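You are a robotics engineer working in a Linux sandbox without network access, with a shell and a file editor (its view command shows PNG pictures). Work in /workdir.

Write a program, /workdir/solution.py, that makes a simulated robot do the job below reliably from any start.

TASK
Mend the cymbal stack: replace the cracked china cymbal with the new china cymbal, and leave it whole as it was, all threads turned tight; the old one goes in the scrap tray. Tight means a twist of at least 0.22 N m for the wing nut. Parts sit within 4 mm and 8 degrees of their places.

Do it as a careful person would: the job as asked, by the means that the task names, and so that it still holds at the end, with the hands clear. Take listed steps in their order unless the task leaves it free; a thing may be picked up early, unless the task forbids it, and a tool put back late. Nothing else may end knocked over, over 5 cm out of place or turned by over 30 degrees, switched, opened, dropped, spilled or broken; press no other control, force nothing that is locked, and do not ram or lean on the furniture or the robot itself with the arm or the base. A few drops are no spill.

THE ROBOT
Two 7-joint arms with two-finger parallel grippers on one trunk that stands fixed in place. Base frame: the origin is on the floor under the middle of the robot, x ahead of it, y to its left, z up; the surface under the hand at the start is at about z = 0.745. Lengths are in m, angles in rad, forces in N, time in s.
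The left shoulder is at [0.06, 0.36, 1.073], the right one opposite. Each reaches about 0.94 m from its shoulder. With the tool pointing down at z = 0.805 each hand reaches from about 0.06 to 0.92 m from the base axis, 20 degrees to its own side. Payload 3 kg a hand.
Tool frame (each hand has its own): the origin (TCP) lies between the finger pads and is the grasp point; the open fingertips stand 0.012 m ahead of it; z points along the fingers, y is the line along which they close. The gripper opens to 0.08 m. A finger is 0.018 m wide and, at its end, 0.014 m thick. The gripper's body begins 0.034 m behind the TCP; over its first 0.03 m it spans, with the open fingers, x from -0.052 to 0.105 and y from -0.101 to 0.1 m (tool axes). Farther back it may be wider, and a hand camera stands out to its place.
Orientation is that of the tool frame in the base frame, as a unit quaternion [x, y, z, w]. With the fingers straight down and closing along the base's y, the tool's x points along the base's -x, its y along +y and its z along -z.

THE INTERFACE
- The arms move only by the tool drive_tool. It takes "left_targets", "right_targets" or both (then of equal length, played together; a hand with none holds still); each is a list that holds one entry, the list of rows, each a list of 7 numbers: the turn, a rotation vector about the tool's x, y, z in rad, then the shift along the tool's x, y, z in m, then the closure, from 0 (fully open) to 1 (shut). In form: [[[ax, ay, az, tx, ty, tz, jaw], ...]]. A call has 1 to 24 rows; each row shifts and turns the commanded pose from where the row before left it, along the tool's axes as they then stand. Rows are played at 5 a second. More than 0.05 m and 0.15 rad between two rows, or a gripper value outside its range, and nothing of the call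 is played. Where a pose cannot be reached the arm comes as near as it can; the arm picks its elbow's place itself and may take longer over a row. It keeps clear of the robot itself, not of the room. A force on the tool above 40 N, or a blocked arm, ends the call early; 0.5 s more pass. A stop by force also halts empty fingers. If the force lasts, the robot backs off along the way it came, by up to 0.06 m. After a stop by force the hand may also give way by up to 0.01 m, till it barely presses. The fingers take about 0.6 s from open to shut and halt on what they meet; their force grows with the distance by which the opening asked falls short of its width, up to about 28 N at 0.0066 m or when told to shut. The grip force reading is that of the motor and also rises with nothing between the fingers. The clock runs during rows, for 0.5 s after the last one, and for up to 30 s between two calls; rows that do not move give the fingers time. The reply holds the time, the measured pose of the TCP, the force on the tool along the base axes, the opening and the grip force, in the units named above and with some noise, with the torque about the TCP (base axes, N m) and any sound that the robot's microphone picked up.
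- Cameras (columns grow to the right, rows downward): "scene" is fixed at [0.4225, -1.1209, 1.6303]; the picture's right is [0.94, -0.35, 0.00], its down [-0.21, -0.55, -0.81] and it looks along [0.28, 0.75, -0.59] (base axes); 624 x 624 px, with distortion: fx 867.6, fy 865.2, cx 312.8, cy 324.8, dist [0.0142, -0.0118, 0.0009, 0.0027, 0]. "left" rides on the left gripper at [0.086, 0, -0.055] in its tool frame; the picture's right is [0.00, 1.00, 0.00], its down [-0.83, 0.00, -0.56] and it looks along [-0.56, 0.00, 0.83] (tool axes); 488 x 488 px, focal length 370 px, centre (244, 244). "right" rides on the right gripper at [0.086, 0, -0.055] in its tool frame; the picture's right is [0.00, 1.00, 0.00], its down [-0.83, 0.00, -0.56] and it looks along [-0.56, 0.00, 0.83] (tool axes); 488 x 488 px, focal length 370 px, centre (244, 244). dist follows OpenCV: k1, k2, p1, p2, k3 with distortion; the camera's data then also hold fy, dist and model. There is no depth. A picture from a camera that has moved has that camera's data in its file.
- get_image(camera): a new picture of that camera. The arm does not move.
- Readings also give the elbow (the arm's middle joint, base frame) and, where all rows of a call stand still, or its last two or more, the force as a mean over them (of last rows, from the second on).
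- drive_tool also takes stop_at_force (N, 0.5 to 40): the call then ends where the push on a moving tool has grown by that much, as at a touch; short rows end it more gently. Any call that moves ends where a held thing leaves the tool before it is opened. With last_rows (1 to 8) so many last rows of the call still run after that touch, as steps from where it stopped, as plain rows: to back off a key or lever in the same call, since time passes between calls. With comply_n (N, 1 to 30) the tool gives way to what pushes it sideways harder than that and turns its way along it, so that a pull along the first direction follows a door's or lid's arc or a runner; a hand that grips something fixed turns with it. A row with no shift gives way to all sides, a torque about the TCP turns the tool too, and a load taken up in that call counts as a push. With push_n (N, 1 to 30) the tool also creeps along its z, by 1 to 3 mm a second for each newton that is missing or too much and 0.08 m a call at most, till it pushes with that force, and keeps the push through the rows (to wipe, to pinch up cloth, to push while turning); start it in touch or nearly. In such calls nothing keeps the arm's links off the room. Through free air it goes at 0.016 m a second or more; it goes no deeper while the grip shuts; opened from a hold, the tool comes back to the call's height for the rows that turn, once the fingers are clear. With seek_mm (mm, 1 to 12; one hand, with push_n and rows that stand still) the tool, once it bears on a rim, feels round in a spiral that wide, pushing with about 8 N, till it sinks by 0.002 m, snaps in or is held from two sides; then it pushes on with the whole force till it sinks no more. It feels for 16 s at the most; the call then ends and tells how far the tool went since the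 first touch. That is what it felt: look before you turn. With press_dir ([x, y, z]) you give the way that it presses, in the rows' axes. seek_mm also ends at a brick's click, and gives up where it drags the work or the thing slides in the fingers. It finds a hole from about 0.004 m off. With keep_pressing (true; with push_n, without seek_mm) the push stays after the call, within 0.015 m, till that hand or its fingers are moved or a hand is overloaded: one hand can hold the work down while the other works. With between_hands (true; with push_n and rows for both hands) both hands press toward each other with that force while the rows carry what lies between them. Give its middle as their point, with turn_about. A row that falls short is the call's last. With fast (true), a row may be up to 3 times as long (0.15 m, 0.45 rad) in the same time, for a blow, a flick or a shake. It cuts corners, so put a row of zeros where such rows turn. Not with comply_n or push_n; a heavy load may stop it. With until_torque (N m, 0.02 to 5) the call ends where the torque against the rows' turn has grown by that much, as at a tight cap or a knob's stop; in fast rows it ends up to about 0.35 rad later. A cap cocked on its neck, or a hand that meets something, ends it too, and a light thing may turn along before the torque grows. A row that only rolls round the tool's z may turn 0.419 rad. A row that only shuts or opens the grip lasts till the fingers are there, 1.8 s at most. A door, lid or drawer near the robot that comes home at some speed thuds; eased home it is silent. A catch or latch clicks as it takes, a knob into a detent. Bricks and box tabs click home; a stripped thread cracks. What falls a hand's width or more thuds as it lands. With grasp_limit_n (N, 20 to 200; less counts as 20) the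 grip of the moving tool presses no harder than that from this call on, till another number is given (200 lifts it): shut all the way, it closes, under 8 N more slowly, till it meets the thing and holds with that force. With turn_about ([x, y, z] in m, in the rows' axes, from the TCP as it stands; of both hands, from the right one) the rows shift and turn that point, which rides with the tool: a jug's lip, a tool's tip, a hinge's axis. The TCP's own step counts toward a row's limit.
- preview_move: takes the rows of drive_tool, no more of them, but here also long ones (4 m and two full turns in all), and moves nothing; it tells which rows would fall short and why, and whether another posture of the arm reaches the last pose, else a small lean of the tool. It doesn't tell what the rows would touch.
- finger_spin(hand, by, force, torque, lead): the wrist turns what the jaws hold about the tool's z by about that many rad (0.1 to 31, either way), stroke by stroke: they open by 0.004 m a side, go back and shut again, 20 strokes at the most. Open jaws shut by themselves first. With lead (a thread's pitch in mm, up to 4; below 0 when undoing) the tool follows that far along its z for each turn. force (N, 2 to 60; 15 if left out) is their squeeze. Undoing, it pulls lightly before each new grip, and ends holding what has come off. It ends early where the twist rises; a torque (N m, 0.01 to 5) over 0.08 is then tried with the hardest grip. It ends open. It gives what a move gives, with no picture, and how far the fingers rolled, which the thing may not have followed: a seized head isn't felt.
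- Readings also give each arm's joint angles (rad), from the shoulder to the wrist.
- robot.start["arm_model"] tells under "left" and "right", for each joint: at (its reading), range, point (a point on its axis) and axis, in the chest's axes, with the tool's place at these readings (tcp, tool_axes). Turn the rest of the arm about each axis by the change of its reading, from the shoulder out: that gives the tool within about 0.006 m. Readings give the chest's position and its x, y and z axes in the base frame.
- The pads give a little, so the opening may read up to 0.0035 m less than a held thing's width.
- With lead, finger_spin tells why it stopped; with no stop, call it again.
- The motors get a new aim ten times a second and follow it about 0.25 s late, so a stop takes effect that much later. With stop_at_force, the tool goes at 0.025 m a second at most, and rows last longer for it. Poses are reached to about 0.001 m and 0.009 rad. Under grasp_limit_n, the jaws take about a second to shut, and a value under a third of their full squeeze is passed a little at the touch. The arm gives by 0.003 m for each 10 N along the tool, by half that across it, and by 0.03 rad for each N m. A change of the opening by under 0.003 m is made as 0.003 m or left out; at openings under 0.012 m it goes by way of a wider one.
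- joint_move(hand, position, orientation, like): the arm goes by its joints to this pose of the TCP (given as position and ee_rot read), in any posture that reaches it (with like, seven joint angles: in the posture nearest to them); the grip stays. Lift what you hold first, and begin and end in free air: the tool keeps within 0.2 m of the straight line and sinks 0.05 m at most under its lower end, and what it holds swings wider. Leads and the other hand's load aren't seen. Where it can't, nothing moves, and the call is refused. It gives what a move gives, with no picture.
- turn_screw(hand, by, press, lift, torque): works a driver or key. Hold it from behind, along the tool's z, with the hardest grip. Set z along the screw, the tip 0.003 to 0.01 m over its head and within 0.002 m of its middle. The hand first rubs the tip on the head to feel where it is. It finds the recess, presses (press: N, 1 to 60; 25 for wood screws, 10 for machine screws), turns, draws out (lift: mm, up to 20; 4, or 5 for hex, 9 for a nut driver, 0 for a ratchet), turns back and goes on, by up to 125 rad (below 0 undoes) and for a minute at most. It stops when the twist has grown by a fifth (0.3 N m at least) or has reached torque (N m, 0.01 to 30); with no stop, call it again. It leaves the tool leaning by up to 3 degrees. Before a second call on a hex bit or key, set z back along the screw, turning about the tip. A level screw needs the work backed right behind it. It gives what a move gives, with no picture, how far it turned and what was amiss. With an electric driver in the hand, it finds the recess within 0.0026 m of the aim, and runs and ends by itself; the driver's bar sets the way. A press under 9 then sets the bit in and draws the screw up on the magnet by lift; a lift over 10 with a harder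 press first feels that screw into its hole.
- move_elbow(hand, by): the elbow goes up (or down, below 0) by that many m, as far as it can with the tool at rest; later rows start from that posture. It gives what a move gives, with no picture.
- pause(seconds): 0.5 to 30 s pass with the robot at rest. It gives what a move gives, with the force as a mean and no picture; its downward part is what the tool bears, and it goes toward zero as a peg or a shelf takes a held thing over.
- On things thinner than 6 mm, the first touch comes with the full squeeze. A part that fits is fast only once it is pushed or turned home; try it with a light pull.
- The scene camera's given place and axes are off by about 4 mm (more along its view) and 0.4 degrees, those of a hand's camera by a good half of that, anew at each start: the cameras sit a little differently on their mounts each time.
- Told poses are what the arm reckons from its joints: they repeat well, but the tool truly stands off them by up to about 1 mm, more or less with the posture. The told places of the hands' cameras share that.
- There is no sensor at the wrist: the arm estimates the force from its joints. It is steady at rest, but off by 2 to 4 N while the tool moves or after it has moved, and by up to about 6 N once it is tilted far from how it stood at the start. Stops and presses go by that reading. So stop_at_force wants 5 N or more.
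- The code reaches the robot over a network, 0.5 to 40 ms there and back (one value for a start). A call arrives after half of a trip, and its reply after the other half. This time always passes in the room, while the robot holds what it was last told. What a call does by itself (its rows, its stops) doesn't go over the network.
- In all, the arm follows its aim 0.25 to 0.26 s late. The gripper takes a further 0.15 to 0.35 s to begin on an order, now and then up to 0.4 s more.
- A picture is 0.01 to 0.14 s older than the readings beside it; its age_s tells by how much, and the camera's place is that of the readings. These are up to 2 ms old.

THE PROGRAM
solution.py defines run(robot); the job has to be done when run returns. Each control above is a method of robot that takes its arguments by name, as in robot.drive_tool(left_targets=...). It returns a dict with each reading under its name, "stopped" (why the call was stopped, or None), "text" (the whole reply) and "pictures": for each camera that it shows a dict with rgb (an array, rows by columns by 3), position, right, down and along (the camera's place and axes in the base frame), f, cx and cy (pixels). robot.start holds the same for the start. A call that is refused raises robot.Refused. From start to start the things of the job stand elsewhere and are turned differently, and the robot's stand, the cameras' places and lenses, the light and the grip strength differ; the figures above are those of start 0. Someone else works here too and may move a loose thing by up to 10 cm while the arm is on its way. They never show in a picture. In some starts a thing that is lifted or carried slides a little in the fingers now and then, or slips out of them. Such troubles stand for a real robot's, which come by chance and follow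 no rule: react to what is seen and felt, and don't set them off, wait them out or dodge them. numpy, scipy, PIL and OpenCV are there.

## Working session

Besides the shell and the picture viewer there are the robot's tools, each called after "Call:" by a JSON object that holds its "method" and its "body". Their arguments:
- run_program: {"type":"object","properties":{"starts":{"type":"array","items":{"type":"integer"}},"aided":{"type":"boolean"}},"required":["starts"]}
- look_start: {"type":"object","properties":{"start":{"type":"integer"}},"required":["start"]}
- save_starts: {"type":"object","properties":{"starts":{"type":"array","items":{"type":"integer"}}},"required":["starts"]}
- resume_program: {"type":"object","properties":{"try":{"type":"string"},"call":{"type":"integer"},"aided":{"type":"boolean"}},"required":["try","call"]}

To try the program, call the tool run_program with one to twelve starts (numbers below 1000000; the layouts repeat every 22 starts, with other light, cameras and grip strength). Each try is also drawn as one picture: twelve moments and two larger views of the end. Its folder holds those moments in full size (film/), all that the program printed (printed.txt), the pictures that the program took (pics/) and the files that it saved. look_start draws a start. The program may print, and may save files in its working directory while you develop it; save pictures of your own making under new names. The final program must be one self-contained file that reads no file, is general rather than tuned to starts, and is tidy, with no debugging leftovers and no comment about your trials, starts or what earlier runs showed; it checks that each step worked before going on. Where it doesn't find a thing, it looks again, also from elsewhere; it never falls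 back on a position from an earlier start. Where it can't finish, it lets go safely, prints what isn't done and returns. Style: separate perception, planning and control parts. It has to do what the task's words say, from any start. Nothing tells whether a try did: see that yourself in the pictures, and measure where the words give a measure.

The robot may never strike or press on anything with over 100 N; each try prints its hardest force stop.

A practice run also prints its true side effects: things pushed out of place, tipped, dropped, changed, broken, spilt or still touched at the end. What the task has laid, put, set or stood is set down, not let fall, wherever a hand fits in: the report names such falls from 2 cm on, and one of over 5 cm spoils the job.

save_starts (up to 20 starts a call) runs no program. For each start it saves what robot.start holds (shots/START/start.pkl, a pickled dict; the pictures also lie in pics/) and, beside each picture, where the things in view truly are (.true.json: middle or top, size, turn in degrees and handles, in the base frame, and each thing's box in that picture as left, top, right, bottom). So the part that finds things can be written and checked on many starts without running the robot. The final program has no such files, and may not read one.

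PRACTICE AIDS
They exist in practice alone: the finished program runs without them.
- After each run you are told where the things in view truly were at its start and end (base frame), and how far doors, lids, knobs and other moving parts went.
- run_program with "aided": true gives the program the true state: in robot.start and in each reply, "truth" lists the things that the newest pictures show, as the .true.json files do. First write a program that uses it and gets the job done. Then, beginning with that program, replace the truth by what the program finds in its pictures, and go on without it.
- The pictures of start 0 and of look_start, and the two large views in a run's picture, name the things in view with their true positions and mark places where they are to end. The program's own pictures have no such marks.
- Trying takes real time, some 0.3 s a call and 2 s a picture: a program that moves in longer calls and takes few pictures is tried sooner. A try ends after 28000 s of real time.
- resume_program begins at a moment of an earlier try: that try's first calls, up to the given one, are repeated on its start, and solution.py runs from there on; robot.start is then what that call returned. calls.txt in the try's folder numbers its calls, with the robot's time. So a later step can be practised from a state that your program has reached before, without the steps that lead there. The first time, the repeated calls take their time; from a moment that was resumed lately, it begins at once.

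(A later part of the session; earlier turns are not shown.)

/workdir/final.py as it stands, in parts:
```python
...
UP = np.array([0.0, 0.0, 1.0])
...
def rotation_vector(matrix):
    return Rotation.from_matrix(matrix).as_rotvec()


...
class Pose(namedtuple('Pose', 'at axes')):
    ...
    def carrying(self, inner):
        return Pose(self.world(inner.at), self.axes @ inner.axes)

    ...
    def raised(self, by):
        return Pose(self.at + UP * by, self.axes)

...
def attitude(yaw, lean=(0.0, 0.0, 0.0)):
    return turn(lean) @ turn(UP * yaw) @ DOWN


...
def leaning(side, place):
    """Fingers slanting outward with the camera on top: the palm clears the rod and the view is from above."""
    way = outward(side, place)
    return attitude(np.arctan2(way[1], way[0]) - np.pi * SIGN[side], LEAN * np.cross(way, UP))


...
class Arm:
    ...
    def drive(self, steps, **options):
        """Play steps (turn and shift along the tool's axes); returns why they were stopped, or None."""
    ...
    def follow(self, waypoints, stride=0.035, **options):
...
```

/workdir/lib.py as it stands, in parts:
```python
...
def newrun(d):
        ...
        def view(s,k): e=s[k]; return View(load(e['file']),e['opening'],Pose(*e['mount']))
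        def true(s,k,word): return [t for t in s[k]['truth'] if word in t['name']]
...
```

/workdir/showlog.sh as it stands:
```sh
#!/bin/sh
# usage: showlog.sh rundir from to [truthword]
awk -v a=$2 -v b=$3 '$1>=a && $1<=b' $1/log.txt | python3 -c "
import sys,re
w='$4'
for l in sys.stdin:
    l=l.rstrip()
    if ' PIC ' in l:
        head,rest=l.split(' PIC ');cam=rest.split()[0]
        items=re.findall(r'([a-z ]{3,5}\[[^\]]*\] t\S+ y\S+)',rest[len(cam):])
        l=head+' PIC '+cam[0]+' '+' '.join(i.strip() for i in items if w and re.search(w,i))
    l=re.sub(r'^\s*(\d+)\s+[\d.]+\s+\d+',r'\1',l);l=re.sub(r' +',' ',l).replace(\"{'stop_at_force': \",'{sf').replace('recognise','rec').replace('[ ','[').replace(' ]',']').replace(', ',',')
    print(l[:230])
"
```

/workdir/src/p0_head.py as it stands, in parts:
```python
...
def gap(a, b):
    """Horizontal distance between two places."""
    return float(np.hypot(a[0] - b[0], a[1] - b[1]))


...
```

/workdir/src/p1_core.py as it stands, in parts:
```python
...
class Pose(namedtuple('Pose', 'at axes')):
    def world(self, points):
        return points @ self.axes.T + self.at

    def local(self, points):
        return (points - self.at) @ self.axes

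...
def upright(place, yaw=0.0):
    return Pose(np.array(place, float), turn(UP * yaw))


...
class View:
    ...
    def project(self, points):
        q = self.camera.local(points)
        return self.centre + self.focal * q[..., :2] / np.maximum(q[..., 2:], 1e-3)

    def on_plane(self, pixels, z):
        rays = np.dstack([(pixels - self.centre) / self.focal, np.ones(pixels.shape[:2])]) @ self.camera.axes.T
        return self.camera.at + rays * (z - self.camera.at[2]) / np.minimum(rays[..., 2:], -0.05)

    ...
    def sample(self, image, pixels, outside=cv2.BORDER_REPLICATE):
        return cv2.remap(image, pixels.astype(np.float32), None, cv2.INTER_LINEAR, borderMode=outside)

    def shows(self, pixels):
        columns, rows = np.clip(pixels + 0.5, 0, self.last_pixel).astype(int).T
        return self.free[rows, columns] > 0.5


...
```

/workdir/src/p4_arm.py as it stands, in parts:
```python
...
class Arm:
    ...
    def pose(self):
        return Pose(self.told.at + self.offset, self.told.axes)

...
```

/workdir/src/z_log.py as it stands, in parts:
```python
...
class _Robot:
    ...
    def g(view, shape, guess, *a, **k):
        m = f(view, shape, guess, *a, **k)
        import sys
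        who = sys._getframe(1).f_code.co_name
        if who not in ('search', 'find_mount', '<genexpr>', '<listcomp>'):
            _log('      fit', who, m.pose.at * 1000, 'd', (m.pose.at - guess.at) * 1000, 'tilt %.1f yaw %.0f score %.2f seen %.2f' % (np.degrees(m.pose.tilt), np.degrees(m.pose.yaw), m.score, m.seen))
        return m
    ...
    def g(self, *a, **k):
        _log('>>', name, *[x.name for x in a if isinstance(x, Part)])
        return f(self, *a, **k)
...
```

View /workdir/m1.png

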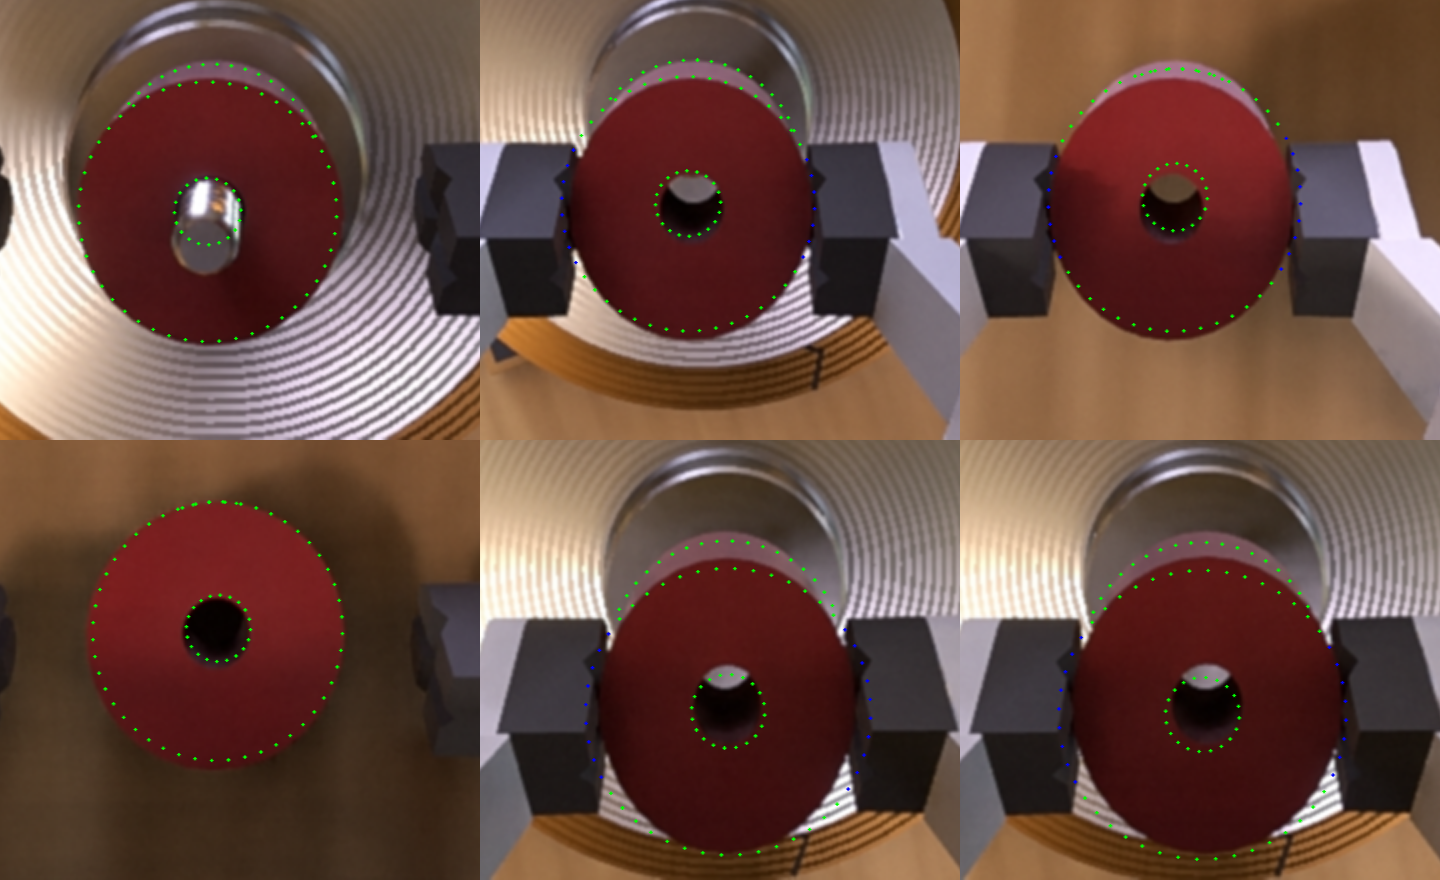

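```bash
cd /workdir && python3 - <<'EOF'
from lib import *
from scipy.optimize import least_squares
def edgepts(v,pose,rx,ry,z,kind,n=72,win=8):
    a=np.linspace(0,2*np.pi,n,endpoint=False)
    P=np.c_[rx*np.cos(a),ry*np.sin(a),0*a+z];px=v.project(pose.world(P));c=px.mean(0);nr=(px-c);nr/=np.linalg.norm(nr,axis=1)[:,None]
    off=np.arange(-win,win+.01,.25);g=px[:,None]+nr[:,None]*off[:,None]
    t=v.sample(v.layers,g);d=np.gradient(t,axis=1)
    s=-d[...,3]*8+0*np.linalg.norm(d[...,:3],axis=2) if kind=='red' else d[...,3]*8
    b=s.argmax(1);ok=v.shows(g[np.arange(n),b])&(s.max(1)>0.05)
    return g[np.arange(n),b][ok]
def ell(q):
    f=lambda p:(np.hypot((q[:,0]-p[0])/p[2],(q[:,1]-p[1])/p[3])-1)*p[2]
    r=least_squares(f,[*q.mean(0),q.std(0)[0]*1.4,q.std(0)[1]*1.4],loss='soft_l1',f_scale=.1);return r.x,np.median(abs(r.fun))
for d in ('runs/015_start0','runs/015_start2'):
    r=newrun(d)
    for k in sorted(r)[:130]:
        ts=r.true(k,'felt')
        if not ts or r[k]['side']!='left':continue
        v=r.view(k);t=min(ts,key=lambda t:np.linalg.norm(np.array(t['centre'])-v.tool.at))
        p=np.array(t['centre'])+[0,0,.009]
        if np.linalg.norm(p-v.tool.at)>.09 or t['tilt']>2 or v.tool.tilt>2.9 or (p[2]>.85 and p[2]<.856 and k<20):continue
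        y=v.tool.axes[:,1];pose=upright(p,np.arctan2(y[1],y[0])-np.pi/2)
        if gap(p,v.tool.at)>.01: continue
        q=pose.local(v.on_plane(edgepts(v,pose,.0175,.017,0,'red')[None],p[2])[0])[:,:2]*1000
        h=pose.local(v.on_plane(edgepts(v,pose,.0045,.0045,0,'hole',win=6)[None],p[2])[0])[:,:2]*1000
        e,res=ell(q);e2,res2=ell(h) if len(h)>10 else (0,0)
        print(d[-1],k,'open %.1f'%(r[k]['opening']*1000),'z',round(p[2]*1000),'dist %.0f'%(1000*(v.camera.at[2]-p[2])),e,'%.2f'%res,len(q),'hole',e2,'%.2f'%res2)
EOF
```

```text
0 132 open 58.0 z 854 dist 163 [ 0.17  0.09 17.86 17.7 ] 0.07 72 hole [ 1.45 -0.04  5.76  4.76] 0.19
0 136 open 61.1 z 854 dist 101 [-0.07  0.35 17.78 17.92] 0.07 72 hole [1.34 0.26 5.79 4.65] 0.12
0 142 open 33.1 z 893 dist 103 [ 0.66  0.47 17.79 16.37] 0.05 52 hole [0.66 0.55 4.98 3.93] 0.15
0 149 open 60.2 z 763 dist 108 [ 0.61 -0.17 18.09 18.11] 0.06 72 hole [ 0.96 -0.3   4.42  4.14] 0.08<stdin>:13: RuntimeWarning: Mean of empty slice.
numpy/_core/_methods.py:136: RuntimeWarning: invalid value encountered in divide
  ret = um.true_divide(
numpy/_core/_methods.py:222: RuntimeWarning: Degrees of freedom <= 0 for slice
  ret = _var(a, axis=axis, dtype=dtype, out=out, ddof=ddof,
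numpy/_core/_methods.py:180: RuntimeWarning: invalid value encountered in divide
  arrmean = um.true_divide(arrmean, div, out=arrmean,
numpy/_core/_methods.py:211: RuntimeWarning: invalid value encountered in divide
  ret = um.true_divide(
Traceback (most recent call last):
  File "<stdin>", line 26, in <module>
  File "<stdin>", line 13, in ell
ValueError: Initial guess is outside of provided bounds
```

```bash
cd /workdir && cat > feltgeo.py <<'EOF'
from lib import *
from scipy.optimize import least_squares
def edgepts(v,pose,rx,ry,z,kind,n=72,win=8):
    a=np.linspace(0,2*np.pi,n,endpoint=False)
    P=np.c_[rx*np.cos(a),ry*np.sin(a),0*a+z];px=v.project(pose.world(P));c=px.mean(0);nr=(px-c);nr/=np.linalg.norm(nr,axis=1)[:,None]
    off=np.arange(-win,win+.01,.25);g=px[:,None]+nr[:,None]*off[:,None]
    t=v.sample(v.layers,g);d=np.gradient(t,axis=1)
    s=-d[...,3]*8 if kind=='red' else d[...,3]*8
    b=s.argmax(1);ok=v.shows(g[np.arange(n),b])&(s.max(1)>0.05)
    return g[np.arange(n),b][ok]
def ell(q):
    if len(q)<12: return np.zeros(4),0
    f=lambda p:(np.hypot((q[:,0]-p[0])/p[2],(q[:,1]-p[1])/p[3])-1)*p[2]
    r=least_squares(f,[*q.mean(0),q.std(0)[0]*1.4,q.std(0)[1]*1.4],loss='soft_l1',f_scale=.1);return r.x,np.median(abs(r.fun))
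for d in ('runs/015_start0','runs/015_start2'):
    r=newrun(d)
    for k in sorted(r)[:130]:
        ts=r.true(k,'felt')
        if not ts or r[k]['side']!='left':continue
        v=r.view(k);t=min(ts,key=lambda t:np.linalg.norm(np.array(t['centre'])-v.tool.at))
        p=np.array(t['centre'])+[0,0,.009]
        if np.linalg.norm(p-v.tool.at)>.09 or t['tilt']>2 or v.tool.tilt>2.9 or (p[2]>.85 and p[2]<.856 and k<20):continue
        y=v.tool.axes[:,1];pose=upright(p,np.arctan2(y[1],y[0])-np.pi/2)
        if gap(p,v.tool.at)>.01: continue
        e=edgepts(v,pose,.0178,.017,0,'red')
        if len(e)<40: continue
        q=pose.local(v.on_plane(e[None],p[2])[0])[:,:2]*1000
        h=pose.local(v.on_plane(edgepts(v,pose,.0045,.0045,0,'hole',win=6)[None],p[2])[0])[:,:2]*1000
        e,res=ell(q);e2,res2=ell(h)
        print(d[-1],k,'open %.1f'%(r[k]['opening']*1000),'z',round(p[2]*1000),'dist %.0f'%(1000*(v.camera.at[2]-p[2])),e,'%.2f'%res,len(q),'hole',e2,'%.2f'%res2)
EOF
python3 feltgeo.py
```

```text
0 132 open 58.0 z 854 dist 163 [ 0.17  0.09 17.85 17.71] 0.08 72 hole [ 1.45 -0.04  5.76  4.76] 0.19
0 136 open 61.1 z 854 dist 101 [-0.05  0.36 17.77 17.92] 0.08 72 hole [1.34 0.26 5.79 4.65] 0.12
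0 142 open 33.1 z 893 dist 103 [ 0.66  0.47 17.81 16.37] 0.06 52 hole [0.66 0.55 4.98 3.93] 0.15
0 149 open 60.2 z 763 dist 108 [ 0.61 -0.18 18.11 18.1 ] 0.07 72 hole [ 0.96 -0.3   4.42  4.14] 0.08
0 172 open 80.0 z 834 dist 184 [ 0.56 -0.1  17.72 18.2 ] 0.13 72 hole [ 1.86 -0.03  3.73  4.66] 0.25
0 176 open 60.0 z 834 dist 102 [ 0.21  0.69 17.75 18.18] 0.13 68 hole [0.17 0.53 3.76 4.37] 0.17
0 180 open 33.0 z 892 dist 103 [ 0.19  0.6  17.92 16.43] 0.05 52 hole [0.2  0.66 4.95 3.94] 0.12
0 187 open 60.0 z 763 dist 109 [ 1.16  1.54 17.86 17.59] 0.07 72 hole [1.34 1.35 4.32 4.15] 0.16
0 285 open 80.0 z 763 dist 180 [ 1.49  0.66 17.6  17.6 ] 0.07 72 hole [1.78 0.69 3.63 3.63] 0.09
0 289 open 60.0 z 763 dist 101 [ 0.78  1.57 17.79 17.65] 0.06 72 hole [1.08 1.39 4.41 4.41] 0.11
0 294 open 33.1 z 801 dist 101 [ 1.15  0.83 17.52 16.18] 0.04 51 hole [1.22 0.79 4.87 3.94] 0.13
0 313 open 60.0 z 834 dist 183 [ 0.48  1.88 17.52 17.61] 0.08 72 hole [2.52 1.69 4.44 4.69] 0.14
0 315 open 60.0 z 834 dist 183 [ 0.62  1.75 17.52 17.57] 0.11 72 hole [1.81 1.7  3.45 4.81] 0.18
0 345 open 80.0 z 763 dist 183 [ 1.65  0.08 17.72 17.61] 0.10 72 hole [ 1.85 -0.02  3.62  3.5 ] 0.06
0 349 open 60.0 z 763 dist 101 [ 1.27  0.85 17.83 17.85] 0.07 72 hole [1.57 0.73 4.47 4.22] 0.09
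0 355 open 33.1 z 801 dist 101 [ 0.96  1.54 17.6  16.32] 0.05 50 hole [0.92 1.36 4.89 4.01] 0.10
0 369 open 60.0 z 854 dist 164 [ 0.25  1.46 17.59 17.68] 0.07 72 hole [1.54 1.71 5.48 4.75] 0.18
0 371 open 60.0 z 854 dist 163 [ 0.45  1.05 17.56 17.62] 0.07 72 hole [1.63 1.36 5.39 4.8 ] 0.17
2 136 open 58.3 z 854 dist 153 [-0.59  0.03 17.73 17.68] 0.07 72 hole [ 1.08 -0.09  5.81  4.9 ] 0.12
2 140 open 61.3 z 854 dist 91 [-0.88  0.09 17.74 17.81] 0.07 72 hole [ 1.57 -0.06  6.77  4.83] 0.16
2 144 open 31.1 z 894 dist 91 [-0.81 -0.13 17.84 15.37] 0.05 50 hole [-0.86 -0.06  4.95  3.74] 0.12
2 148 open 59.9 z 854 dist 153 [-1.08  0.3  17.7  17.61] 0.06 72 hole [0.74 0.61 5.95 4.89] 0.11
2 152 open 59.9 z 854 dist 91 [-1.24  0.54 17.75 17.84] 0.07 72 hole [1.55 0.76 6.82 4.88] 0.10
2 156 open 32.7 z 894 dist 91 [-1.22  0.57 17.83 16.01] 0.06 52 hole [-1.14  0.63  4.84  3.94] 0.09
2 163 open 59.7 z 763 dist 100 [-1.7   0.02 17.89 18.1 ] 0.06 72 hole [-1.38  0.21  4.37  4.37] 0.09
2 186 open 79.9 z 834 dist 171 [-0.39 -0.36 17.83 17.85] 0.16 72 hole [ 1.74 -0.37  4.09  5.23] 0.26
2 190 open 59.9 z 834 dist 91 [-0.56 -0.14 17.7  17.97] 0.09 63 hole [-0.45 -0.38  2.92  4.84] 0.28
2 193 open 32.7 z 893 dist 91 [-1.37  0.43 17.81 16.09] 0.05 53 hole [-1.2   0.53  4.72  3.92] 0.08
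2 200 open 59.7 z 763 dist 100 [-1.47 -0.32 17.94 17.99] 0.06 72 hole [-1.22 -0.16  4.24  4.34] 0.06
2 296 open 79.9 z 763 dist 172 [-1.83 -0.34 17.72 17.69] 0.10 72 hole [-1.53 -0.19  3.63  3.82] 0.09
2 300 open 59.9 z 763 dist 92 [-1.47 -0.29 17.86 17.97] 0.08 72 hole [-1.07 -0.11  4.39  4.46] 0.09
2 306 open 32.7 z 800 dist 92 [-1.44  0.28 17.76 16.09] 0.06 54 hole [-1.2   0.33  4.73  3.99] 0.12
2 324 open 32.7 z 884 dist 96 [-1.45 -0.4  17.77 16.23] 0.06 51 hole [-1.16 -0.37  4.76  3.93] 0.09
2 326 open 32.7 z 889 dist 95 [-1.68 -0.55 17.82 16.15] 0.07 48 hole [-1.36 -0.54  4.72  3.97] 0.09
2 335 open 59.7 z 834 dist 173 [-0.79 -0.62 17.54 17.56] 0.09 72 hole [ 2.7  -0.37  5.11  5.11] 0.22
2 337 open 59.7 z 834 dist 173 [-0.97 -0.58 17.54 17.5 ] 0.08 72 hole [ 1.23 -0.38  3.56  5.  ] 0.27
2 363 open 79.9 z 763 dist 171 [-1.71 -0.04 17.89 17.66] 0.12 72 hole [-1.39  0.01  3.64  3.68] 0.10
2 367 open 59.9 z 763 dist 91 [-1.76 -0.   17.89 18.09] 0.09 72 hole [-1.39  0.1   4.4   4.42] 0.08
2 373 open 32.7 z 801 dist 91 [-1.24  0.41 17.69 16.06] 0.05 52 hole [-1.02  0.44  4.81  3.91] 0.10
2 383 open 32.7 z 884 dist 94 [-0.63  0.09 17.72 16.32] 0.06 50 hole [-0.47  0.11  4.84  3.92] 0.09
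2 385 open 32.7 z 888 dist 94 [-0.46  0.   17.75 16.26] 0.08 50 hole [-0.16  0.02  4.73  3.94] 0.08
2 394 open 60.5 z 854 dist 152 [-1.19 -0.25 17.65 17.64] 0.06 72 hole [ 0.06 -0.34  5.78  4.9 ] 0.14
2 396 open 60.5 z 854 dist 152 [-1.15 -0.45 17.64 17.64] 0.08 72 hole [ 0.1  -0.59  5.79  4.93] 0.12
```

```bash
cd /workdir && ./showlog.sh runs/015_start0 256 400 xxx | grep -v PIC | awk '{print}' | cut -c1-170 | sed -n '1,200p' | grep -E ">>|fit|sf6|!!" | cut -c1-120
```

```text
257 fit rec [618.3 -46.3 774.7] d [-1.4 -1.6 0.2] tilt 0.0 yaw 14 score 0.62 seen 0.92
257 >> reach_round new china
261 fit rec [618.5 -46.8 774.2] d [0.2 -0.5 -0.5] tilt 0.0 yaw 14 score 0.59 seen 0.69
265 >> lift new china
267 fit rec [618.7 -47.5 816.] d [-0.1 -0.4 0.7] tilt 0.7 yaw 14 score 0.65 seen 0.63
267 >> thread_on new china
267 >> aim_at_rod new china
269 fit rec [677.4 132.9 910.8] d [0.1 -0. -0.2] tilt 0.9 yaw 30 score 0.67 seen 0.62
269 fit rec_rod [782.2 94.4 867.6] d [-2.3 1. 0.] tilt 0.0 yaw 0 score 0.58 seen 0.53
269 fit rec_rod [782. 94.4 867.6] d [-0.3 0. 0.] tilt 0.0 yaw 0 score 0.67 seen 1.00
272 fit rec [782.1 94.3 880.2] d [-0.1 0. -0.] tilt 0.0 yaw 30 score 0.68 seen 0.62
276 l 7 [777.9 96.9 863.1] y-3.49 F [0.9,-1.5,-1.0] Mz 0.19 w 0.0495 28.0 {sf6}
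277 fit rec [782.5 94. 861.4] d [1. -0.2 -0.1] tilt 3.4 yaw 30 score 0.72 seen 0.62
279 >> sight_stack
281 fit rec_rod [782.6 94.6 867.6] d [0.6 0.2 0.] tilt 0.0 yaw 0 score 0.60 seen 0.97
281 fit rec_rod [784.3 93.3 867.6] d [1.7 -1.3 0.] tilt 0.0 yaw 0 score 0.63 seen 1.00
281 fit rec [782.6 94.5 815.9] d [-1.6 1.2 -0.7] tilt 0.4 yaw 0 score 0.75 seen 0.96
281 >> put_on middle felt
281 >> sight_stack
283 fit rec_rod [782.6 95.4 867.6] d [-1.6 2.1 0.] tilt 0.0 yaw 0 score 0.63 seen 0.97
283 fit rec_rod [784.2 94. 867.6] d [1.6 -1.5 0.] tilt 0.0 yaw 0 score 0.63 seen 1.00
283 >> locate middle felt
285 fit rec [637.8 376.2 764.4] d [-0.3 0.9 -0.1] tilt 0.0 yaw 21 score 0.79 seen 1.00
285 >> reach_round middle felt
289 fit rec [638.8 375.3 764.6] d [1. -1. 0.3] tilt 0.0 yaw 21 score 0.75 seen 1.00
292 >> lift middle felt
294 fit rec [637.5 375.3 795.8] d [-1.5 0. -6.6] tilt 8.9 yaw 22 score 0.62 seen 0.79
294 >> thread_on middle felt
294 >> aim_at_rod middle felt
296 fit rec [742.8 108.8 899.9] d [-0. 0. -0.4] tilt 1.7 yaw -1 score 0.62 seen 0.79
296 fit rec_rod [781.7 94.6 867.6] d [-2.5 0.6 0.] tilt 0.0 yaw 0 score 0.60 seen 0.87
296 fit rec_rod [783.3 93.4 867.6] d [1.6 -1.2 0.] tilt 0.0 yaw 0 score 0.64 seen 1.00
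299 fit rec [783.7 93. 893.9] d [-0. 0. -0.1] tilt 1.5 yaw -1 score 0.61 seen 0.80
301 l 7 [782. 94.8 886.] y-3.48 F [0.0,-1.6,2.4] Mz 0.25 w 0.0331 2.8 {sf6}
302 l 3 [780.9 95.3 884.2] y-3.49 F [1.7,-1.3,3.1] Mz 0.09 w 0.0331 3.6 {sf6}
303 fit rec [784.4 93. 881.4] d [0.8 -0.4 3.9] tilt 1.2 yaw -1 score 0.58 seen 0.78
305 fit rec [782.2 93.7 887.8] d [-0.1 0. -0.1] tilt 2.2 yaw -1 score 0.58 seen 0.78
308 l 7 [780.9 96.2 880.5] y-3.49 F [-0.1,-2.3,0.4] Mz 0.28 w 0.0331 2.2 {sf6}
309 fit rec [784.1 93.7 878.6] d [0.4 -0.1 1.2] tilt 1.5 yaw -1 score 0.57 seen 0.78
311 >> sight_stack
313 fit rec_rod [783.9 93.3 867.6] d [0.6 -0. 0.] tilt 0.0 yaw 0 score 0.54 seen 0.93
313 fit rec_rod [784.2 93.1 867.6] d [0.3 -0.3 0.] tilt 0.0 yaw 0 score 0.65 seen 1.00
313 fit rec [784. 93.3 833.7] d [-0.2 0.2 -0.9] tilt 5.0 yaw 0 score 0.74 seen 1.00
313 >> put_on bell cymbal
313 >> sight_stack
315 fit rec_rod [784. 93.5 867.6] d [-0.2 0.4 0.] tilt 0.0 yaw 0 score 0.53 seen 0.93
315 fit rec_rod [784.2 93.2 867.6] d [0.3 -0.3 0.] tilt 0.0 yaw 0 score 0.66 seen 1.00
315 >> locate bell cymbal
317 fit rec [634.1 224.5 770.2] d [-2.1 -0.4 -1.5] tilt 0.0 yaw 7 score 0.65 seen 0.91
317 >> reach_round bell cymbal
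321 fit rec [634.6 224.5 770.1] d [0.5 -0. -0.2] tilt 0.0 yaw 7 score 0.57 seen 0.77
325 >> lift bell cymbal
327 fit rec [635. 224.6 811.3] d [0.3 0.3 -0.1] tilt 0.4 yaw 8 score 0.59 seen 0.71
327 >> thread_on bell cymbal
327 >> aim_at_rod bell cymbal
329 fit rec [700. 123.8 905.5] d [0. -0.1 -0.] tilt 0.6 yaw 1 score 0.61 seen 0.71
329 fit rec_rod [782.3 94.2 867.6] d [-1.9 1. 0.] tilt 0.0 yaw 0 score 0.48 seen 0.69
329 fit rec_rod [782.3 94.2 867.6] d [-0.1 0. 0.] tilt 0.0 yaw 0 score 0.66 seen 1.00
332 fit rec [783.1 94.3 879.1] d [0. 0.1 -0.] tilt 0.6 yaw 0 score 0.65 seen 0.72
336 l 7 [779. 95.7 862.1] y-3.50 F [0.1,-2.4,0.2] Mz 0.14 w 0.0494 27.5 {sf6}
337 fit rec [782.7 93.5 861.2] d [0. 0.1 0.] tilt 0.7 yaw 0 score 0.70 seen 0.71
339 >> sight_stack
341 fit rec_rod [782.6 94.2 867.6] d [0.4 -0. 0.] tilt 0.0 yaw 0 score 0.61 seen 0.98
341 fit rec_rod [784.8 93.1 867.6] d [2.1 -1. 0.] tilt 0.0 yaw 0 score 0.64 seen 1.00
341 fit rec [782.8 93.8 835.9] d [-2. 0.6 -0.7] tilt 0.4 yaw 0 score 0.70 seen 1.00
341 >> put_on top felt
341 >> sight_stack
343 fit rec_rod [782.4 94.4 867.6] d [-2.4 1.2 0.] tilt 0.0 yaw 0 score 0.61 seen 0.98
343 fit rec_rod [784.2 93.3 867.6] d [1.8 -1. 0.] tilt 0.0 yaw 0 score 0.63 seen 1.00
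343 >> locate top felt
345 fit rec [756.6 398.9 764.6] d [-1.3 -0.4 -1.8] tilt 0.0 yaw 23 score 0.76 seen 1.00
345 >> reach_round top felt
349 fit rec [757.4 398.1 765.] d [0.8 -0.8 0.3] tilt 0.0 yaw 23 score 0.74 seen 1.00
353 >> lift top felt
355 fit rec [755.9 397.5 796.3] d [-1.6 0.1 -6.5] tilt 8.9 yaw 23 score 0.64 seen 0.80
355 >> thread_on top felt
355 >> aim_at_rod top felt
357 fit rec [744.5 108.5 899.5] d [-0. 0. -0.4] tilt 0.0 yaw 0 score 0.63 seen 0.79
357 fit rec_rod [781.8 94.4 867.6] d [-2.4 1.1 0.] tilt 0.0 yaw 0 score 0.53 seen 0.80
357 fit rec_rod [783.5 94.3 867.6] d [1.7 -0.1 0.] tilt 0.0 yaw 0 score 0.61 seen 1.00
360 fit rec [783.6 95. 894.8] d [-0. 0. -0.1] tilt 0.0 yaw 0 score 0.62 seen 0.79
364 l 7 [780.6 95.9 885.8] y-3.50 F [2.1,-2.6,4.4] Mz 0.38 w 0.0331 3.1 {sf6}
365 fit rec [783.5 93.9 879.4] d [0. -0.1 0.1] tilt 0.0 yaw -0 score 0.61 seen 0.79
367 >> sight_stack
369 fit rec_rod [784. 93.8 867.6] d [0.6 -0.5 0.] tilt 0.0 yaw 0 score 0.50 seen 0.92
369 fit rec_rod [784.5 93.1 867.6] d [0.5 -0.8 0.] tilt 0.0 yaw 0 score 0.71 seen 1.00
369 fit rec [784.5 93.7 854.3] d [-0.1 0.6 -0.3] tilt 5.0 yaw 0 score 0.72 seen 1.00
369 >> put_on_nut
369 >> sight_stack
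371 fit rec_rod [783.9 94.1 867.6] d [-0.6 1.1 0.] tilt 0.0 yaw 0 score 0.49 seen 0.92
371 fit rec_rod [784.4 93.5 867.6] d [0.6 -0.6 0.] tilt 0.0 yaw 0 score 0.77 seen 1.00
371 >> locate wing nut
373 fit rec [753.4 304.1 755.5] d [-1.1 -1.3 -4.7] tilt 0.0 yaw 179 score 0.62 seen 1.00
373 >> reach_round wing nut
378 fit rec [754.1 304.3 759.2] d [0.7 0.2 3.7] tilt 0.0 yaw 178 score 0.70 seen 1.00
382 >> lift wing nut
384 fit rec [755.4 304.4 798.4] d [1.4 -0.2 -1.] tilt 1.4 yaw 179 score 0.69 seen 0.81
384 >> thread_on wing nut
384 >> aim_at_rod wing nut
386 fit rec [784.3 113.7 899.5] d [-0.3 0. 0.2] tilt 1.6 yaw -179 score 0.70 seen 0.81
386 fit rec_rod [783.9 94.2 867.6] d [-0.6 0.7 0.] tilt 0.0 yaw 0 score 0.58 seen 0.95
386 fit rec_rod [783.5 94.2 867.6] d [-0.4 -0.1 0.] tilt 0.0 yaw 0 score 0.58 seen 1.00
389 fit rec [783.8 94.2 890.6] d [0.6 -0.1 -0.5] tilt 1.6 yaw 180 score 0.70 seen 0.81
391 l 5 [782.6 94.3 883.] y0.00 F [-0.5,1.2,6.0] Mz -0.02 w 0.0139 28.1 {sf6}
392 l 3 [782.6 94.3 882.8] y0.00 F [0.4,0.1,9.2] Mz -0.08 w 0.0139 27.8 {sf6}
393 fit rec [783.7 93.8 879.2] d [-0.2 0.1 0.3] tilt 0.4 yaw -180 score 0.68 seen 0.81
395 fit rec [782.2 95.5 880.] d [0.2 -0. -0.2] tilt 1.9 yaw -180 score 0.70 seen 0.81
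```

```bash
cd /workdir && ./showlog.sh runs/015_start0 385 560 'wing|table' | grep -E "PIC|until|!!" | sed -e "s/{'stride[^}]*}//; s/{'until_torque': 0.4}//" | cut -c1-190 | head -60
```

```text
386 PIC l wing [784,115,897] t0 y0.0 table[785,95,810] t0 y-90.0
389 PIC l wing [783,95,888] t0 y0.0 table[785,95,810] t0 y-90.0
393 PIC l wing [783,95,877] t0 y0.0 table[785,95,810] t0 y-90.0
395 PIC l wing [782,96,878] t0 y0.0 table[785,95,810] t0 y-90.0
400 PIC l wing [785,95,874] t0 y0.0 table[785,95,810] t0 y-90.0
404 PIC l wing [785,95,873] t0 y0.0 table[785,95,810] t0 y-90.0
407 l 8 [785.3 94.4 877.3] y-3.14 F [0.3,-0.1,1.3] Mz -0.01 w 0.0149 28.1 
410 PIC l wing [785,95,872] t0 y-154.0 table[785,95,810] t0 y-90.0
415 l 9 [785.2 94.2 877.4] y-3.15 F [-0.4,0.2,1.6] Mz -0.13 w 0.0147 27.7 
418 PIC l wing [785,95,871] t0 y29.0 table[785,95,810] t0 y-90.0
421 l 9 [785.6 94.2 876.9] y-3.15 F [3.4,-0.8,1.1] Mz -0.04 w 0.0147 27.9 
424 PIC l wing [785,95,871] t0 y-152.0 table[785,95,810] t0 y-90.0
427 l 9 [785.1 94.3 875.9] y-3.15 F [4.4,-4.0,0.8] Mz 0.0 w 0.0147 28.2 
430 PIC l wing [785,95,870] t0 y29.0 table[785,95,810] t0 y-90.0
435 l 9 [785.4 94.1 874.6] y-3.14 F [4.4,-0.2,0.8] Mz 0.03 w 0.0149 28.0 
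438 PIC l wing [785,95,870] t0 y-152.0 table[785,95,810] t0 y-90.0
443 l 9 [784.6 94.3 875.5] y-3.15 F [-1.4,-3.5,0.8] Mz 0.01 w 0.0146 28.0 
446 PIC l wing [785,95,869] t0 y29.0 table[785,95,810] t0 y-90.0
451 l 9 [784.7 94.5 874.5] y-3.15 F [-1.2,-3.8,0.5] Mz 0.07 w 0.0146 28.5 
454 PIC l wing [785,95,868] t0 y-151.0 table[785,95,810] t0 y-90.0
457 l 9 [784.7 94.4 873.7] y-3.14 F [-2.2,-2.1,1.9] Mz -0.11 w 0.0146 27.5 
460 PIC l wing [785,95,868] t0 y30.0 table[785,95,810] t0 y-90.0
465 l 9 [784.6 94.4 873.5] y-3.15 F [0.4,-0.3,0.5] Mz 0.02 w 0.0147 27.8 
468 PIC l wing [785,95,867] t0 y-153.0 table[785,95,810] t0 y-90.0
473 l 9 [785. 94.4 872.2] y-3.14 F [-0.9,-1.7,1.9] Mz -0.08 w 0.0147 27.6 
476 PIC l wing [785,95,866] t0 y29.0 table[785,95,810] t0 y-90.0
481 l 9 [785. 94.5 872.6] y-3.14 F [-0.5,-0.8,-0.1] Mz 0.05 w 0.0147 27.5 
484 PIC l wing [785,95,866] t0 y-151.0 table[785,95,810] t0 y-90.0
489 l 9 [784.9 94.4 872.] y-3.15 F [2.6,-4.9,0.2] Mz 0.19 w 0.0147 28.3 
492 PIC l wing [785,95,865] t0 y29.0 table[785,95,810] t0 y-90.0
497 l 24 [784.8 94.4 870.6] y-3.15 F [4.7,-3.3,0.8] Mz -0.03 w 0.0147 28.1 
500 PIC l wing [785,95,865] t0 y-151.0 table[785,95,810] t0 y-90.0
505 l 24 [784.7 94.5 869.6] y-3.14 F [-0.3,-0.8,-1.3] Mz -0.04 w 0.0147 28.1 
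508 PIC l wing [785,95,864] t0 y30.0 table[785,95,810] t0 y-90.0
513 l 24 [784.8 95. 870.9] y-0.16 F [0.7,-0.4,1.1] Mz -0.15 w 0.0147 27.4  ['stopped in row 3 (left hand): the torque grew by the amount asked; the commanded pose is n']
516 PIC l wing [785,95,864] t0 y21.0 table[785,95,810] t0 y-90.0
521 l 23 [784.2 95.3 869.7] y-0.20 F [0.2,0.2,1.1] Mz 0.04 w 0.0149 27.7  ['stopped in row 3 (left hand): the torque grew by the amount asked; the commanded pose is n']
524 PIC l wing [784,95,864] t0 y19.0 table[784,95,810] t0 y-91.0
527 l 23 [784.2 95.3 870.] y-0.23 F [-1.0,-0.5,1.7] Mz -0.27 w 0.0149 28.0  ['stopped in row 3 (left hand): the torque grew by the amount asked; the commanded pose is n']
530 PIC l wing [784,95,864] t0 y18.0 table[784,95,810] t0 y-91.0
533 l 23 [784.2 95.3 870.] y-0.25 F [-0.2,-2.7,-0.1] Mz 0.06 w 0.0149 27.6  ['stopped in row 3 (left hand): the torque grew by the amount asked; the commanded pose is n']
536 PIC l wing [784,95,864] t0 y17.0 table[784,95,810] t0 y-91.0
541 l 23 [784.5 95.3 869.3] y-0.26 F [-1.3,-0.8,1.1] Mz -0.05 w 0.0149 28.1  ['stopped in row 3 (left hand): the torque grew by the amount asked; the commanded pose is n']
544 PIC l wing [784,95,864] t0 y16.0 table[784,95,810] t0 y-91.0
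547 l 23 [784.5 95.3 869.6] y-0.27 F [1.4,0.8,0.7] Mz 0.18 w 0.0149 28.2  ['stopped in row 3 (left hand): the torque grew by the amount asked; the commanded pose is n']
550 PIC l wing [784,95,864] t0 y15.0 table[784,95,810] t0 y-91.0
555 l 23 [784.1 95.3 869.6] y-0.27 F [0.5,-0.5,1.5] Mz -0.11 w 0.0149 28.5  ['stopped in row 3 (left hand): the torque grew by the amount asked; the commanded pose is n']
558 PIC l wing [784,95,864] t0 y15.0 table[784,95,810] t0 y-91.0
```

```bash
cd /workdir && cp solution.py /tmp/sol_dev.py && cat final.py > solution.py && cat >> solution.py <<'EOF'

def run(robot):
    np.set_printoptions(precision=1, suppress=True, linewidth=200)
    a = Arm(robot, 'left')
    goal = Pose(np.array([0.785, 0.1, 0.95]), attitude(0.0))
    a.follow([goal])
    cmd = goal
    for name, seq in (('zero', [0]*3), ('tiny', [1e-4, -1e-4]*4), ('1mm', [1e-3, -1e-3]*4), ('same', [1e-3]*8), ('5mm', [5e-3, -5e-3]*4)):
        out = []
        for d in seq:
            a.drive([np.array([0, 0, 0, 0, 0, d]), np.zeros(6)])
            cmd = cmd.carrying(upright([0, 0, d]))
            out.append(np.r_[(a.told.at - cmd.at) * 1000, rotation_vector(a.told.axes @ cmd.axes.T) * 1000].round(1))
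        print(name, *[str(o).replace('  ', ' ') for o in out])
EOF
```

```text
(no output)
```

Call:
{"method": "run_program", "body": {"starts": [0], "aided": true}}

```text
start 0: the program ran to its end; ended at 34 s after 36 calls; force stops 0; side effects: none; picture: runs/016_start0/film.png
truly, at the start (base frame, m): cymbal felt middle [0.785, 0.095, 0.845], turned -90.0 degrees; new china cymbal middle [0.81, -0.15, 0.796], turned -90.0 degrees; small bell cymbal middle [0.785, 0.095, 0.823], turned -90.0 degrees; wing nut middle [0.785, 0.095, 0.865], turned -90.0 degrees; cracked china cymbal middle [0.785, 0.095, 0.801], turned -90.0 degrees; scrap top [0.865, -0.377, 0.758], turned -90.0 degrees; cymbal kit board middle [0.85, -0.15, 0.783], turned -90.0 degrees; scrap tray middle [0.865, -0.377, 0.766], turned -90.0 degrees; table cymbal stand middle [0.785, 0.095, 0.81], turned -90.0 degrees
truly, at the end (base frame, m): cymbal felt middle [0.785, 0.095, 0.845], turned -90.0 degrees; new china cymbal middle [0.81, -0.15, 0.796], turned -90.0 degrees; small bell cymbal middle [0.785, 0.095, 0.823], turned -90.0 degrees; wing nut middle [0.785, 0.095, 0.865], turned -90.0 degrees; cracked china cymbal middle [0.785, 0.095, 0.801], turned -90.0 degrees; scrap top [0.865, -0.377, 0.758], turned -90.0 degrees; table cymbal stand middle [0.785, 0.095, 0.81], turned -90.0 degrees; cymbal kit board middle [0.85, -0.15, 0.783], turned -90.0 degrees; yellow band t-shirt middle [0.962, 0.358, 0.78], its own corners (two of the hem, then the upper outer ends) [[1.004, 0.385, 0.746], [0.964, 0.348, 0.746], [0.849, 0.385, 0.746], [0.932, 0.394, 0.746]], the middle of its top edge [0.93, 0.379, 0.803], 16% lying open; scrap tray middle [0.865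, -0.377, 0.766], turned -90.0 degrees; cymbal stack leaflet middle [1.17, -0.067, 0.878], turned -83.0 degrees
zero [-0.3 -0.5 0.6 0. -2.  2. ] [-0.3 -0.5 0.6 0. -2.  2. ] [-0.3 -0.5 0.6 0. -2.  2. ]
tiny [-0.3 -0.5 0.7 0. -2.  2. ] [-0.3 -0.5 0.6 0. -2.  2. ] [-0.3 -0.5 0.7 0. -2.  2. ] [-0.3 -0.5 0.6 0. -2.  2. ] [-0.3 -0.5 0.7 0. -2.  2. ] [-0.3 -0.5 0.6 0. -2.  2. ] [-0.3 -0.5 0.7 0. -2.  2. ] [-0.3 -0.5 0.6 0. -2.  2. ]
1mm [-0.2 -0.6 0.3 0. -2.  2. ] [-0.2 -0.6 -0.6 0. -2.  2. ] [-0.2 -0.6 0.4 0. -2.  2. ] [-0.2 -0.6 -0.6 0. -2.  2. ] [-0.2 -0.6 0.4 0. -2.  2. ] [-0.2 -0.6 -0.6 0. -2.  2. ] [-0.2 -0.6 0.4 0. -2.  2. ] [-0.2 -0.6 -0.6 0. -2.  2. ]
same [-0.2 -0.6 0.4 0. -2.  2. ] [-0.2 -0.6 0.7 0. -2.  2. ] [-0.1 -0.7 0.5 0. -2.  2. ] [-0.3 -0.5 0.3 0. -2.  2. ] [-0.3 -0.8 0.5 0. -2.  2. ] [-0.3 -0.7 0.3 0. -2.  2. ] [-0.4 -0.9 0.3 0. -2.  2. ] [-0.4 -0.7 0.2 0. -2.  2. ]
5mm [-0.3 -0.1 -0.3 0. -2.  2. ] [-0.2 -0.2 0.4 0. -2.  2. ] [-0.3 -0.6 -0.3 0. -2.  2. ] [-0.2 -0.3 0.3 0. -2.  2. ] [-0.2 -0.4 -0.3 0. -2.  2. ] [-0.3 -0.4 0.4 0. -4.  2. ] [-0.3 -0.5 -0.3 0. -2.  2. ] [-0.2 -0.6 0.2 0. -4.  2. ]
```

```bash
cd /workdir && cat final.py > solution.py && cat >> solution.py <<'EOF'

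def run(robot):
    np.set_printoptions(precision=1, suppress=True, linewidth=200)
    a = Arm(robot, 'left')
    rng = np.random.default_rng(1)
    for name, axes in (('up', attitude(0.0)), ('lean', leaning('left', np.array([.785, .1, 0])))):
        a.follow([Pose(np.array([0.785, 0.1, 0.95]), axes)])
        for gain in (1.0, 0.7):
            for i in range(4):
                goal = Pose(np.array([0.785, 0.1, 0.93]) + rng.uniform(-.002, .002, 3), axes)
                a.follow([goal.raised(0.02)]); a.follow([goal], stride=0.005)
                out = [(a.pose.at - goal.at) * 1000]
                for _ in range(3):
                    a.follow([Pose(a.pose.at + gain * (goal.at - a.pose.at), a.pose.axes)])
                    out.append((a.pose.at - goal.at) * 1000)
                a.follow([Pose(goal.at - UP * .01, a.pose.axes)], stride=0.002); out.append((a.pose.at - goal.at) * 1000)
                print(name, gain, *[str(o).replace('  ', ' ') for o in out])
EOF
```

```text
(no output)
```

Call:
{"method": "run_program", "body": {"starts": [0], "aided": true}}

```text
start 0: the program ran to its end; ended at 122 s after 99 calls; force stops 0; side effects: none; picture: runs/017_start0/film.png
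truly, at the start (base frame, m): cymbal felt middle [0.785, 0.095, 0.845], turned -90.0 degrees; new china cymbal middle [0.81, -0.15, 0.796], turned -90.0 degrees; small bell cymbal middle [0.785, 0.095, 0.823], turned -90.0 degrees; wing nut middle [0.785, 0.095, 0.865], turned -90.0 degrees; cracked china cymbal middle [0.785, 0.095, 0.801], turned -90.0 degrees; scrap top [0.865, -0.377, 0.758], turned -90.0 degrees; cymbal kit board middle [0.85, -0.15, 0.783], turned -90.0 degrees; scrap tray middle [0.865, -0.377, 0.766], turned -90.0 degrees; table cymbal stand middle [0.785, 0.095, 0.81], turned -90.0 degrees
truly, at the end (base frame, m): cymbal felt middle [0.785, 0.095, 0.845], turned -90.0 degrees; new china cymbal middle [0.81, -0.15, 0.796], turned -90.0 degrees; small bell cymbal middle [0.785, 0.095, 0.823], turned -90.0 degrees; wing nut middle [0.785, 0.095, 0.865], turned -90.0 degrees; cracked china cymbal middle [0.785, 0.095, 0.801], turned -90.0 degrees; scrap top [0.865, -0.377, 0.758], turned -90.0 degrees; table cymbal stand middle [0.785, 0.095, 0.81], turned -90.0 degrees; cymbal kit board middle [0.85, -0.15, 0.783], turned -90.0 degrees; yellow band t-shirt middle [0.962, 0.358, 0.78], its own corners (two of the hem, then the upper outer ends) [[1.004, 0.385, 0.746], [0.964, 0.348, 0.746], [0.849, 0.385, 0.746], [0.932, 0.394, 0.746]], the middle of its top edge [0.93, 0.379, 0.803], 16% lying open; scrap tray middle [0.865, -0.377, 0.766], turned -90.0 degrees; cymbal stack leaflet middle [1.17, -0.067, 0.878], turned -83.0 degrees
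up 1.0 [-0.1 -0. -0.6] [-0.1 -0.2 0.2] [-0.1 -0.1 0.1] [-0.1 -0.1 0.1] [ 0.2 -0.1 -10. ]
up 1.0 [0.2 0.3 0.1] [-0.1 -0.8 0.3] [ 0.1 0.2 -0.7] [0.2 0.2 0.5] [ 0.1  0.1 -10.7]
up 1.0 [-0.3 -0.5 -0.3] [-0.  0.5 -0.4] [-0.2 -0.5 0.6] [-0.  0.4 -0.3] [ 0.4 -0.1 -9.7]
up 1.0 [-0.3 -0.1 0. ] [-0.3 -0.1 -0.1] [-0.3 -0.1 0. ] [-0.3 -0.1 -0.1] [ 0.5  0.2 -10.4]
up 0.7 [-0.5 -0.9 -0.8] [-0.1 0.3 -0.4] [-0.2 0.3 0.5] [ 0.6 -0.1 -0.4] [ 0.1 0. -9.2]
up 0.7 [-0.6 0.4 0.6] [-0.1 0.3 0.2] [-0.1 0.3 0.2] [-0.1 0.3 0.1] [ -0.1 -0.7 -10.1]
up 0.7 [-0. -0. -1.] [ 0.1 -0.2 -0. ] [ 0.1 -0.2 -0.2] [ 0.1 -0.2 -0.1] [ 0.4 0.4 -9.8]
up 0.7 [ 0.1 0.4 -0.8] [ 0.3 0.1 -0. ] [ 0.2 0.2 -0.1] [ 0.2 0.2 -0.1] [ 0.5  0.3 -10.1]
lean 1.0 [ 0.3 -0.4 -0.8] [ 0.5 -0.4 0.2] [-0.4 0.  0.2] [-0.2 0.8 0.2] [ 0.4 -0.2 -10. ]
lean 1.0 [0.2 0.1 0.1] [0.2 0.1 0.3] [0.2 0.1 0.2] [-0.3 0.4 -0.7] [ 0.3  0.1 -10.2]
lean 1.0 [ 0.3 -0.2 -0.6] [0.2 0. 0.4] [ 0.2 -0.1 0.3] [-0.4 0.4 -0.4] [ 0. -1.1 -9.5]
lean 1.0 [-0.7 -0.2 -0.5] [0.5 0.4 0.6] [ 0.1 -0.7 -0.5] [-0.8 1.  0.5] [ 0.5 -0.9 -10.2]
lean 0.7 [ 0.3 0.3 -0. ] [-0.3 -0.6 -0. ] [-0.6 -0.1 -0. ] [-0.6 -0.1 -0. ] [ 0.2  0.5 -10.1]
lean 0.7 [ 0.2 -0.7 0.2] [ 0.1 0.2 -0. ] [ 0.1 0.3 -0. ] [ 0.1 0.2 -0. ] [ -0.2 -0.1 -10. ]
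lean 0.7 [-0.1 0.1 0.2] [0. 0.2 0.4] [-0.1 0.2 0.3] [-0.2 0.2 -0.9] [-0.2 -0.5 -9.1]
lean 0.7 [-0.3 1.1 -0.2] [-0.6 0.2 -0.1] [ 0.3 -0.3 0.1] [ 0.3 -0.3 0.2] [ 0.4 -0.3 -10.3]
```

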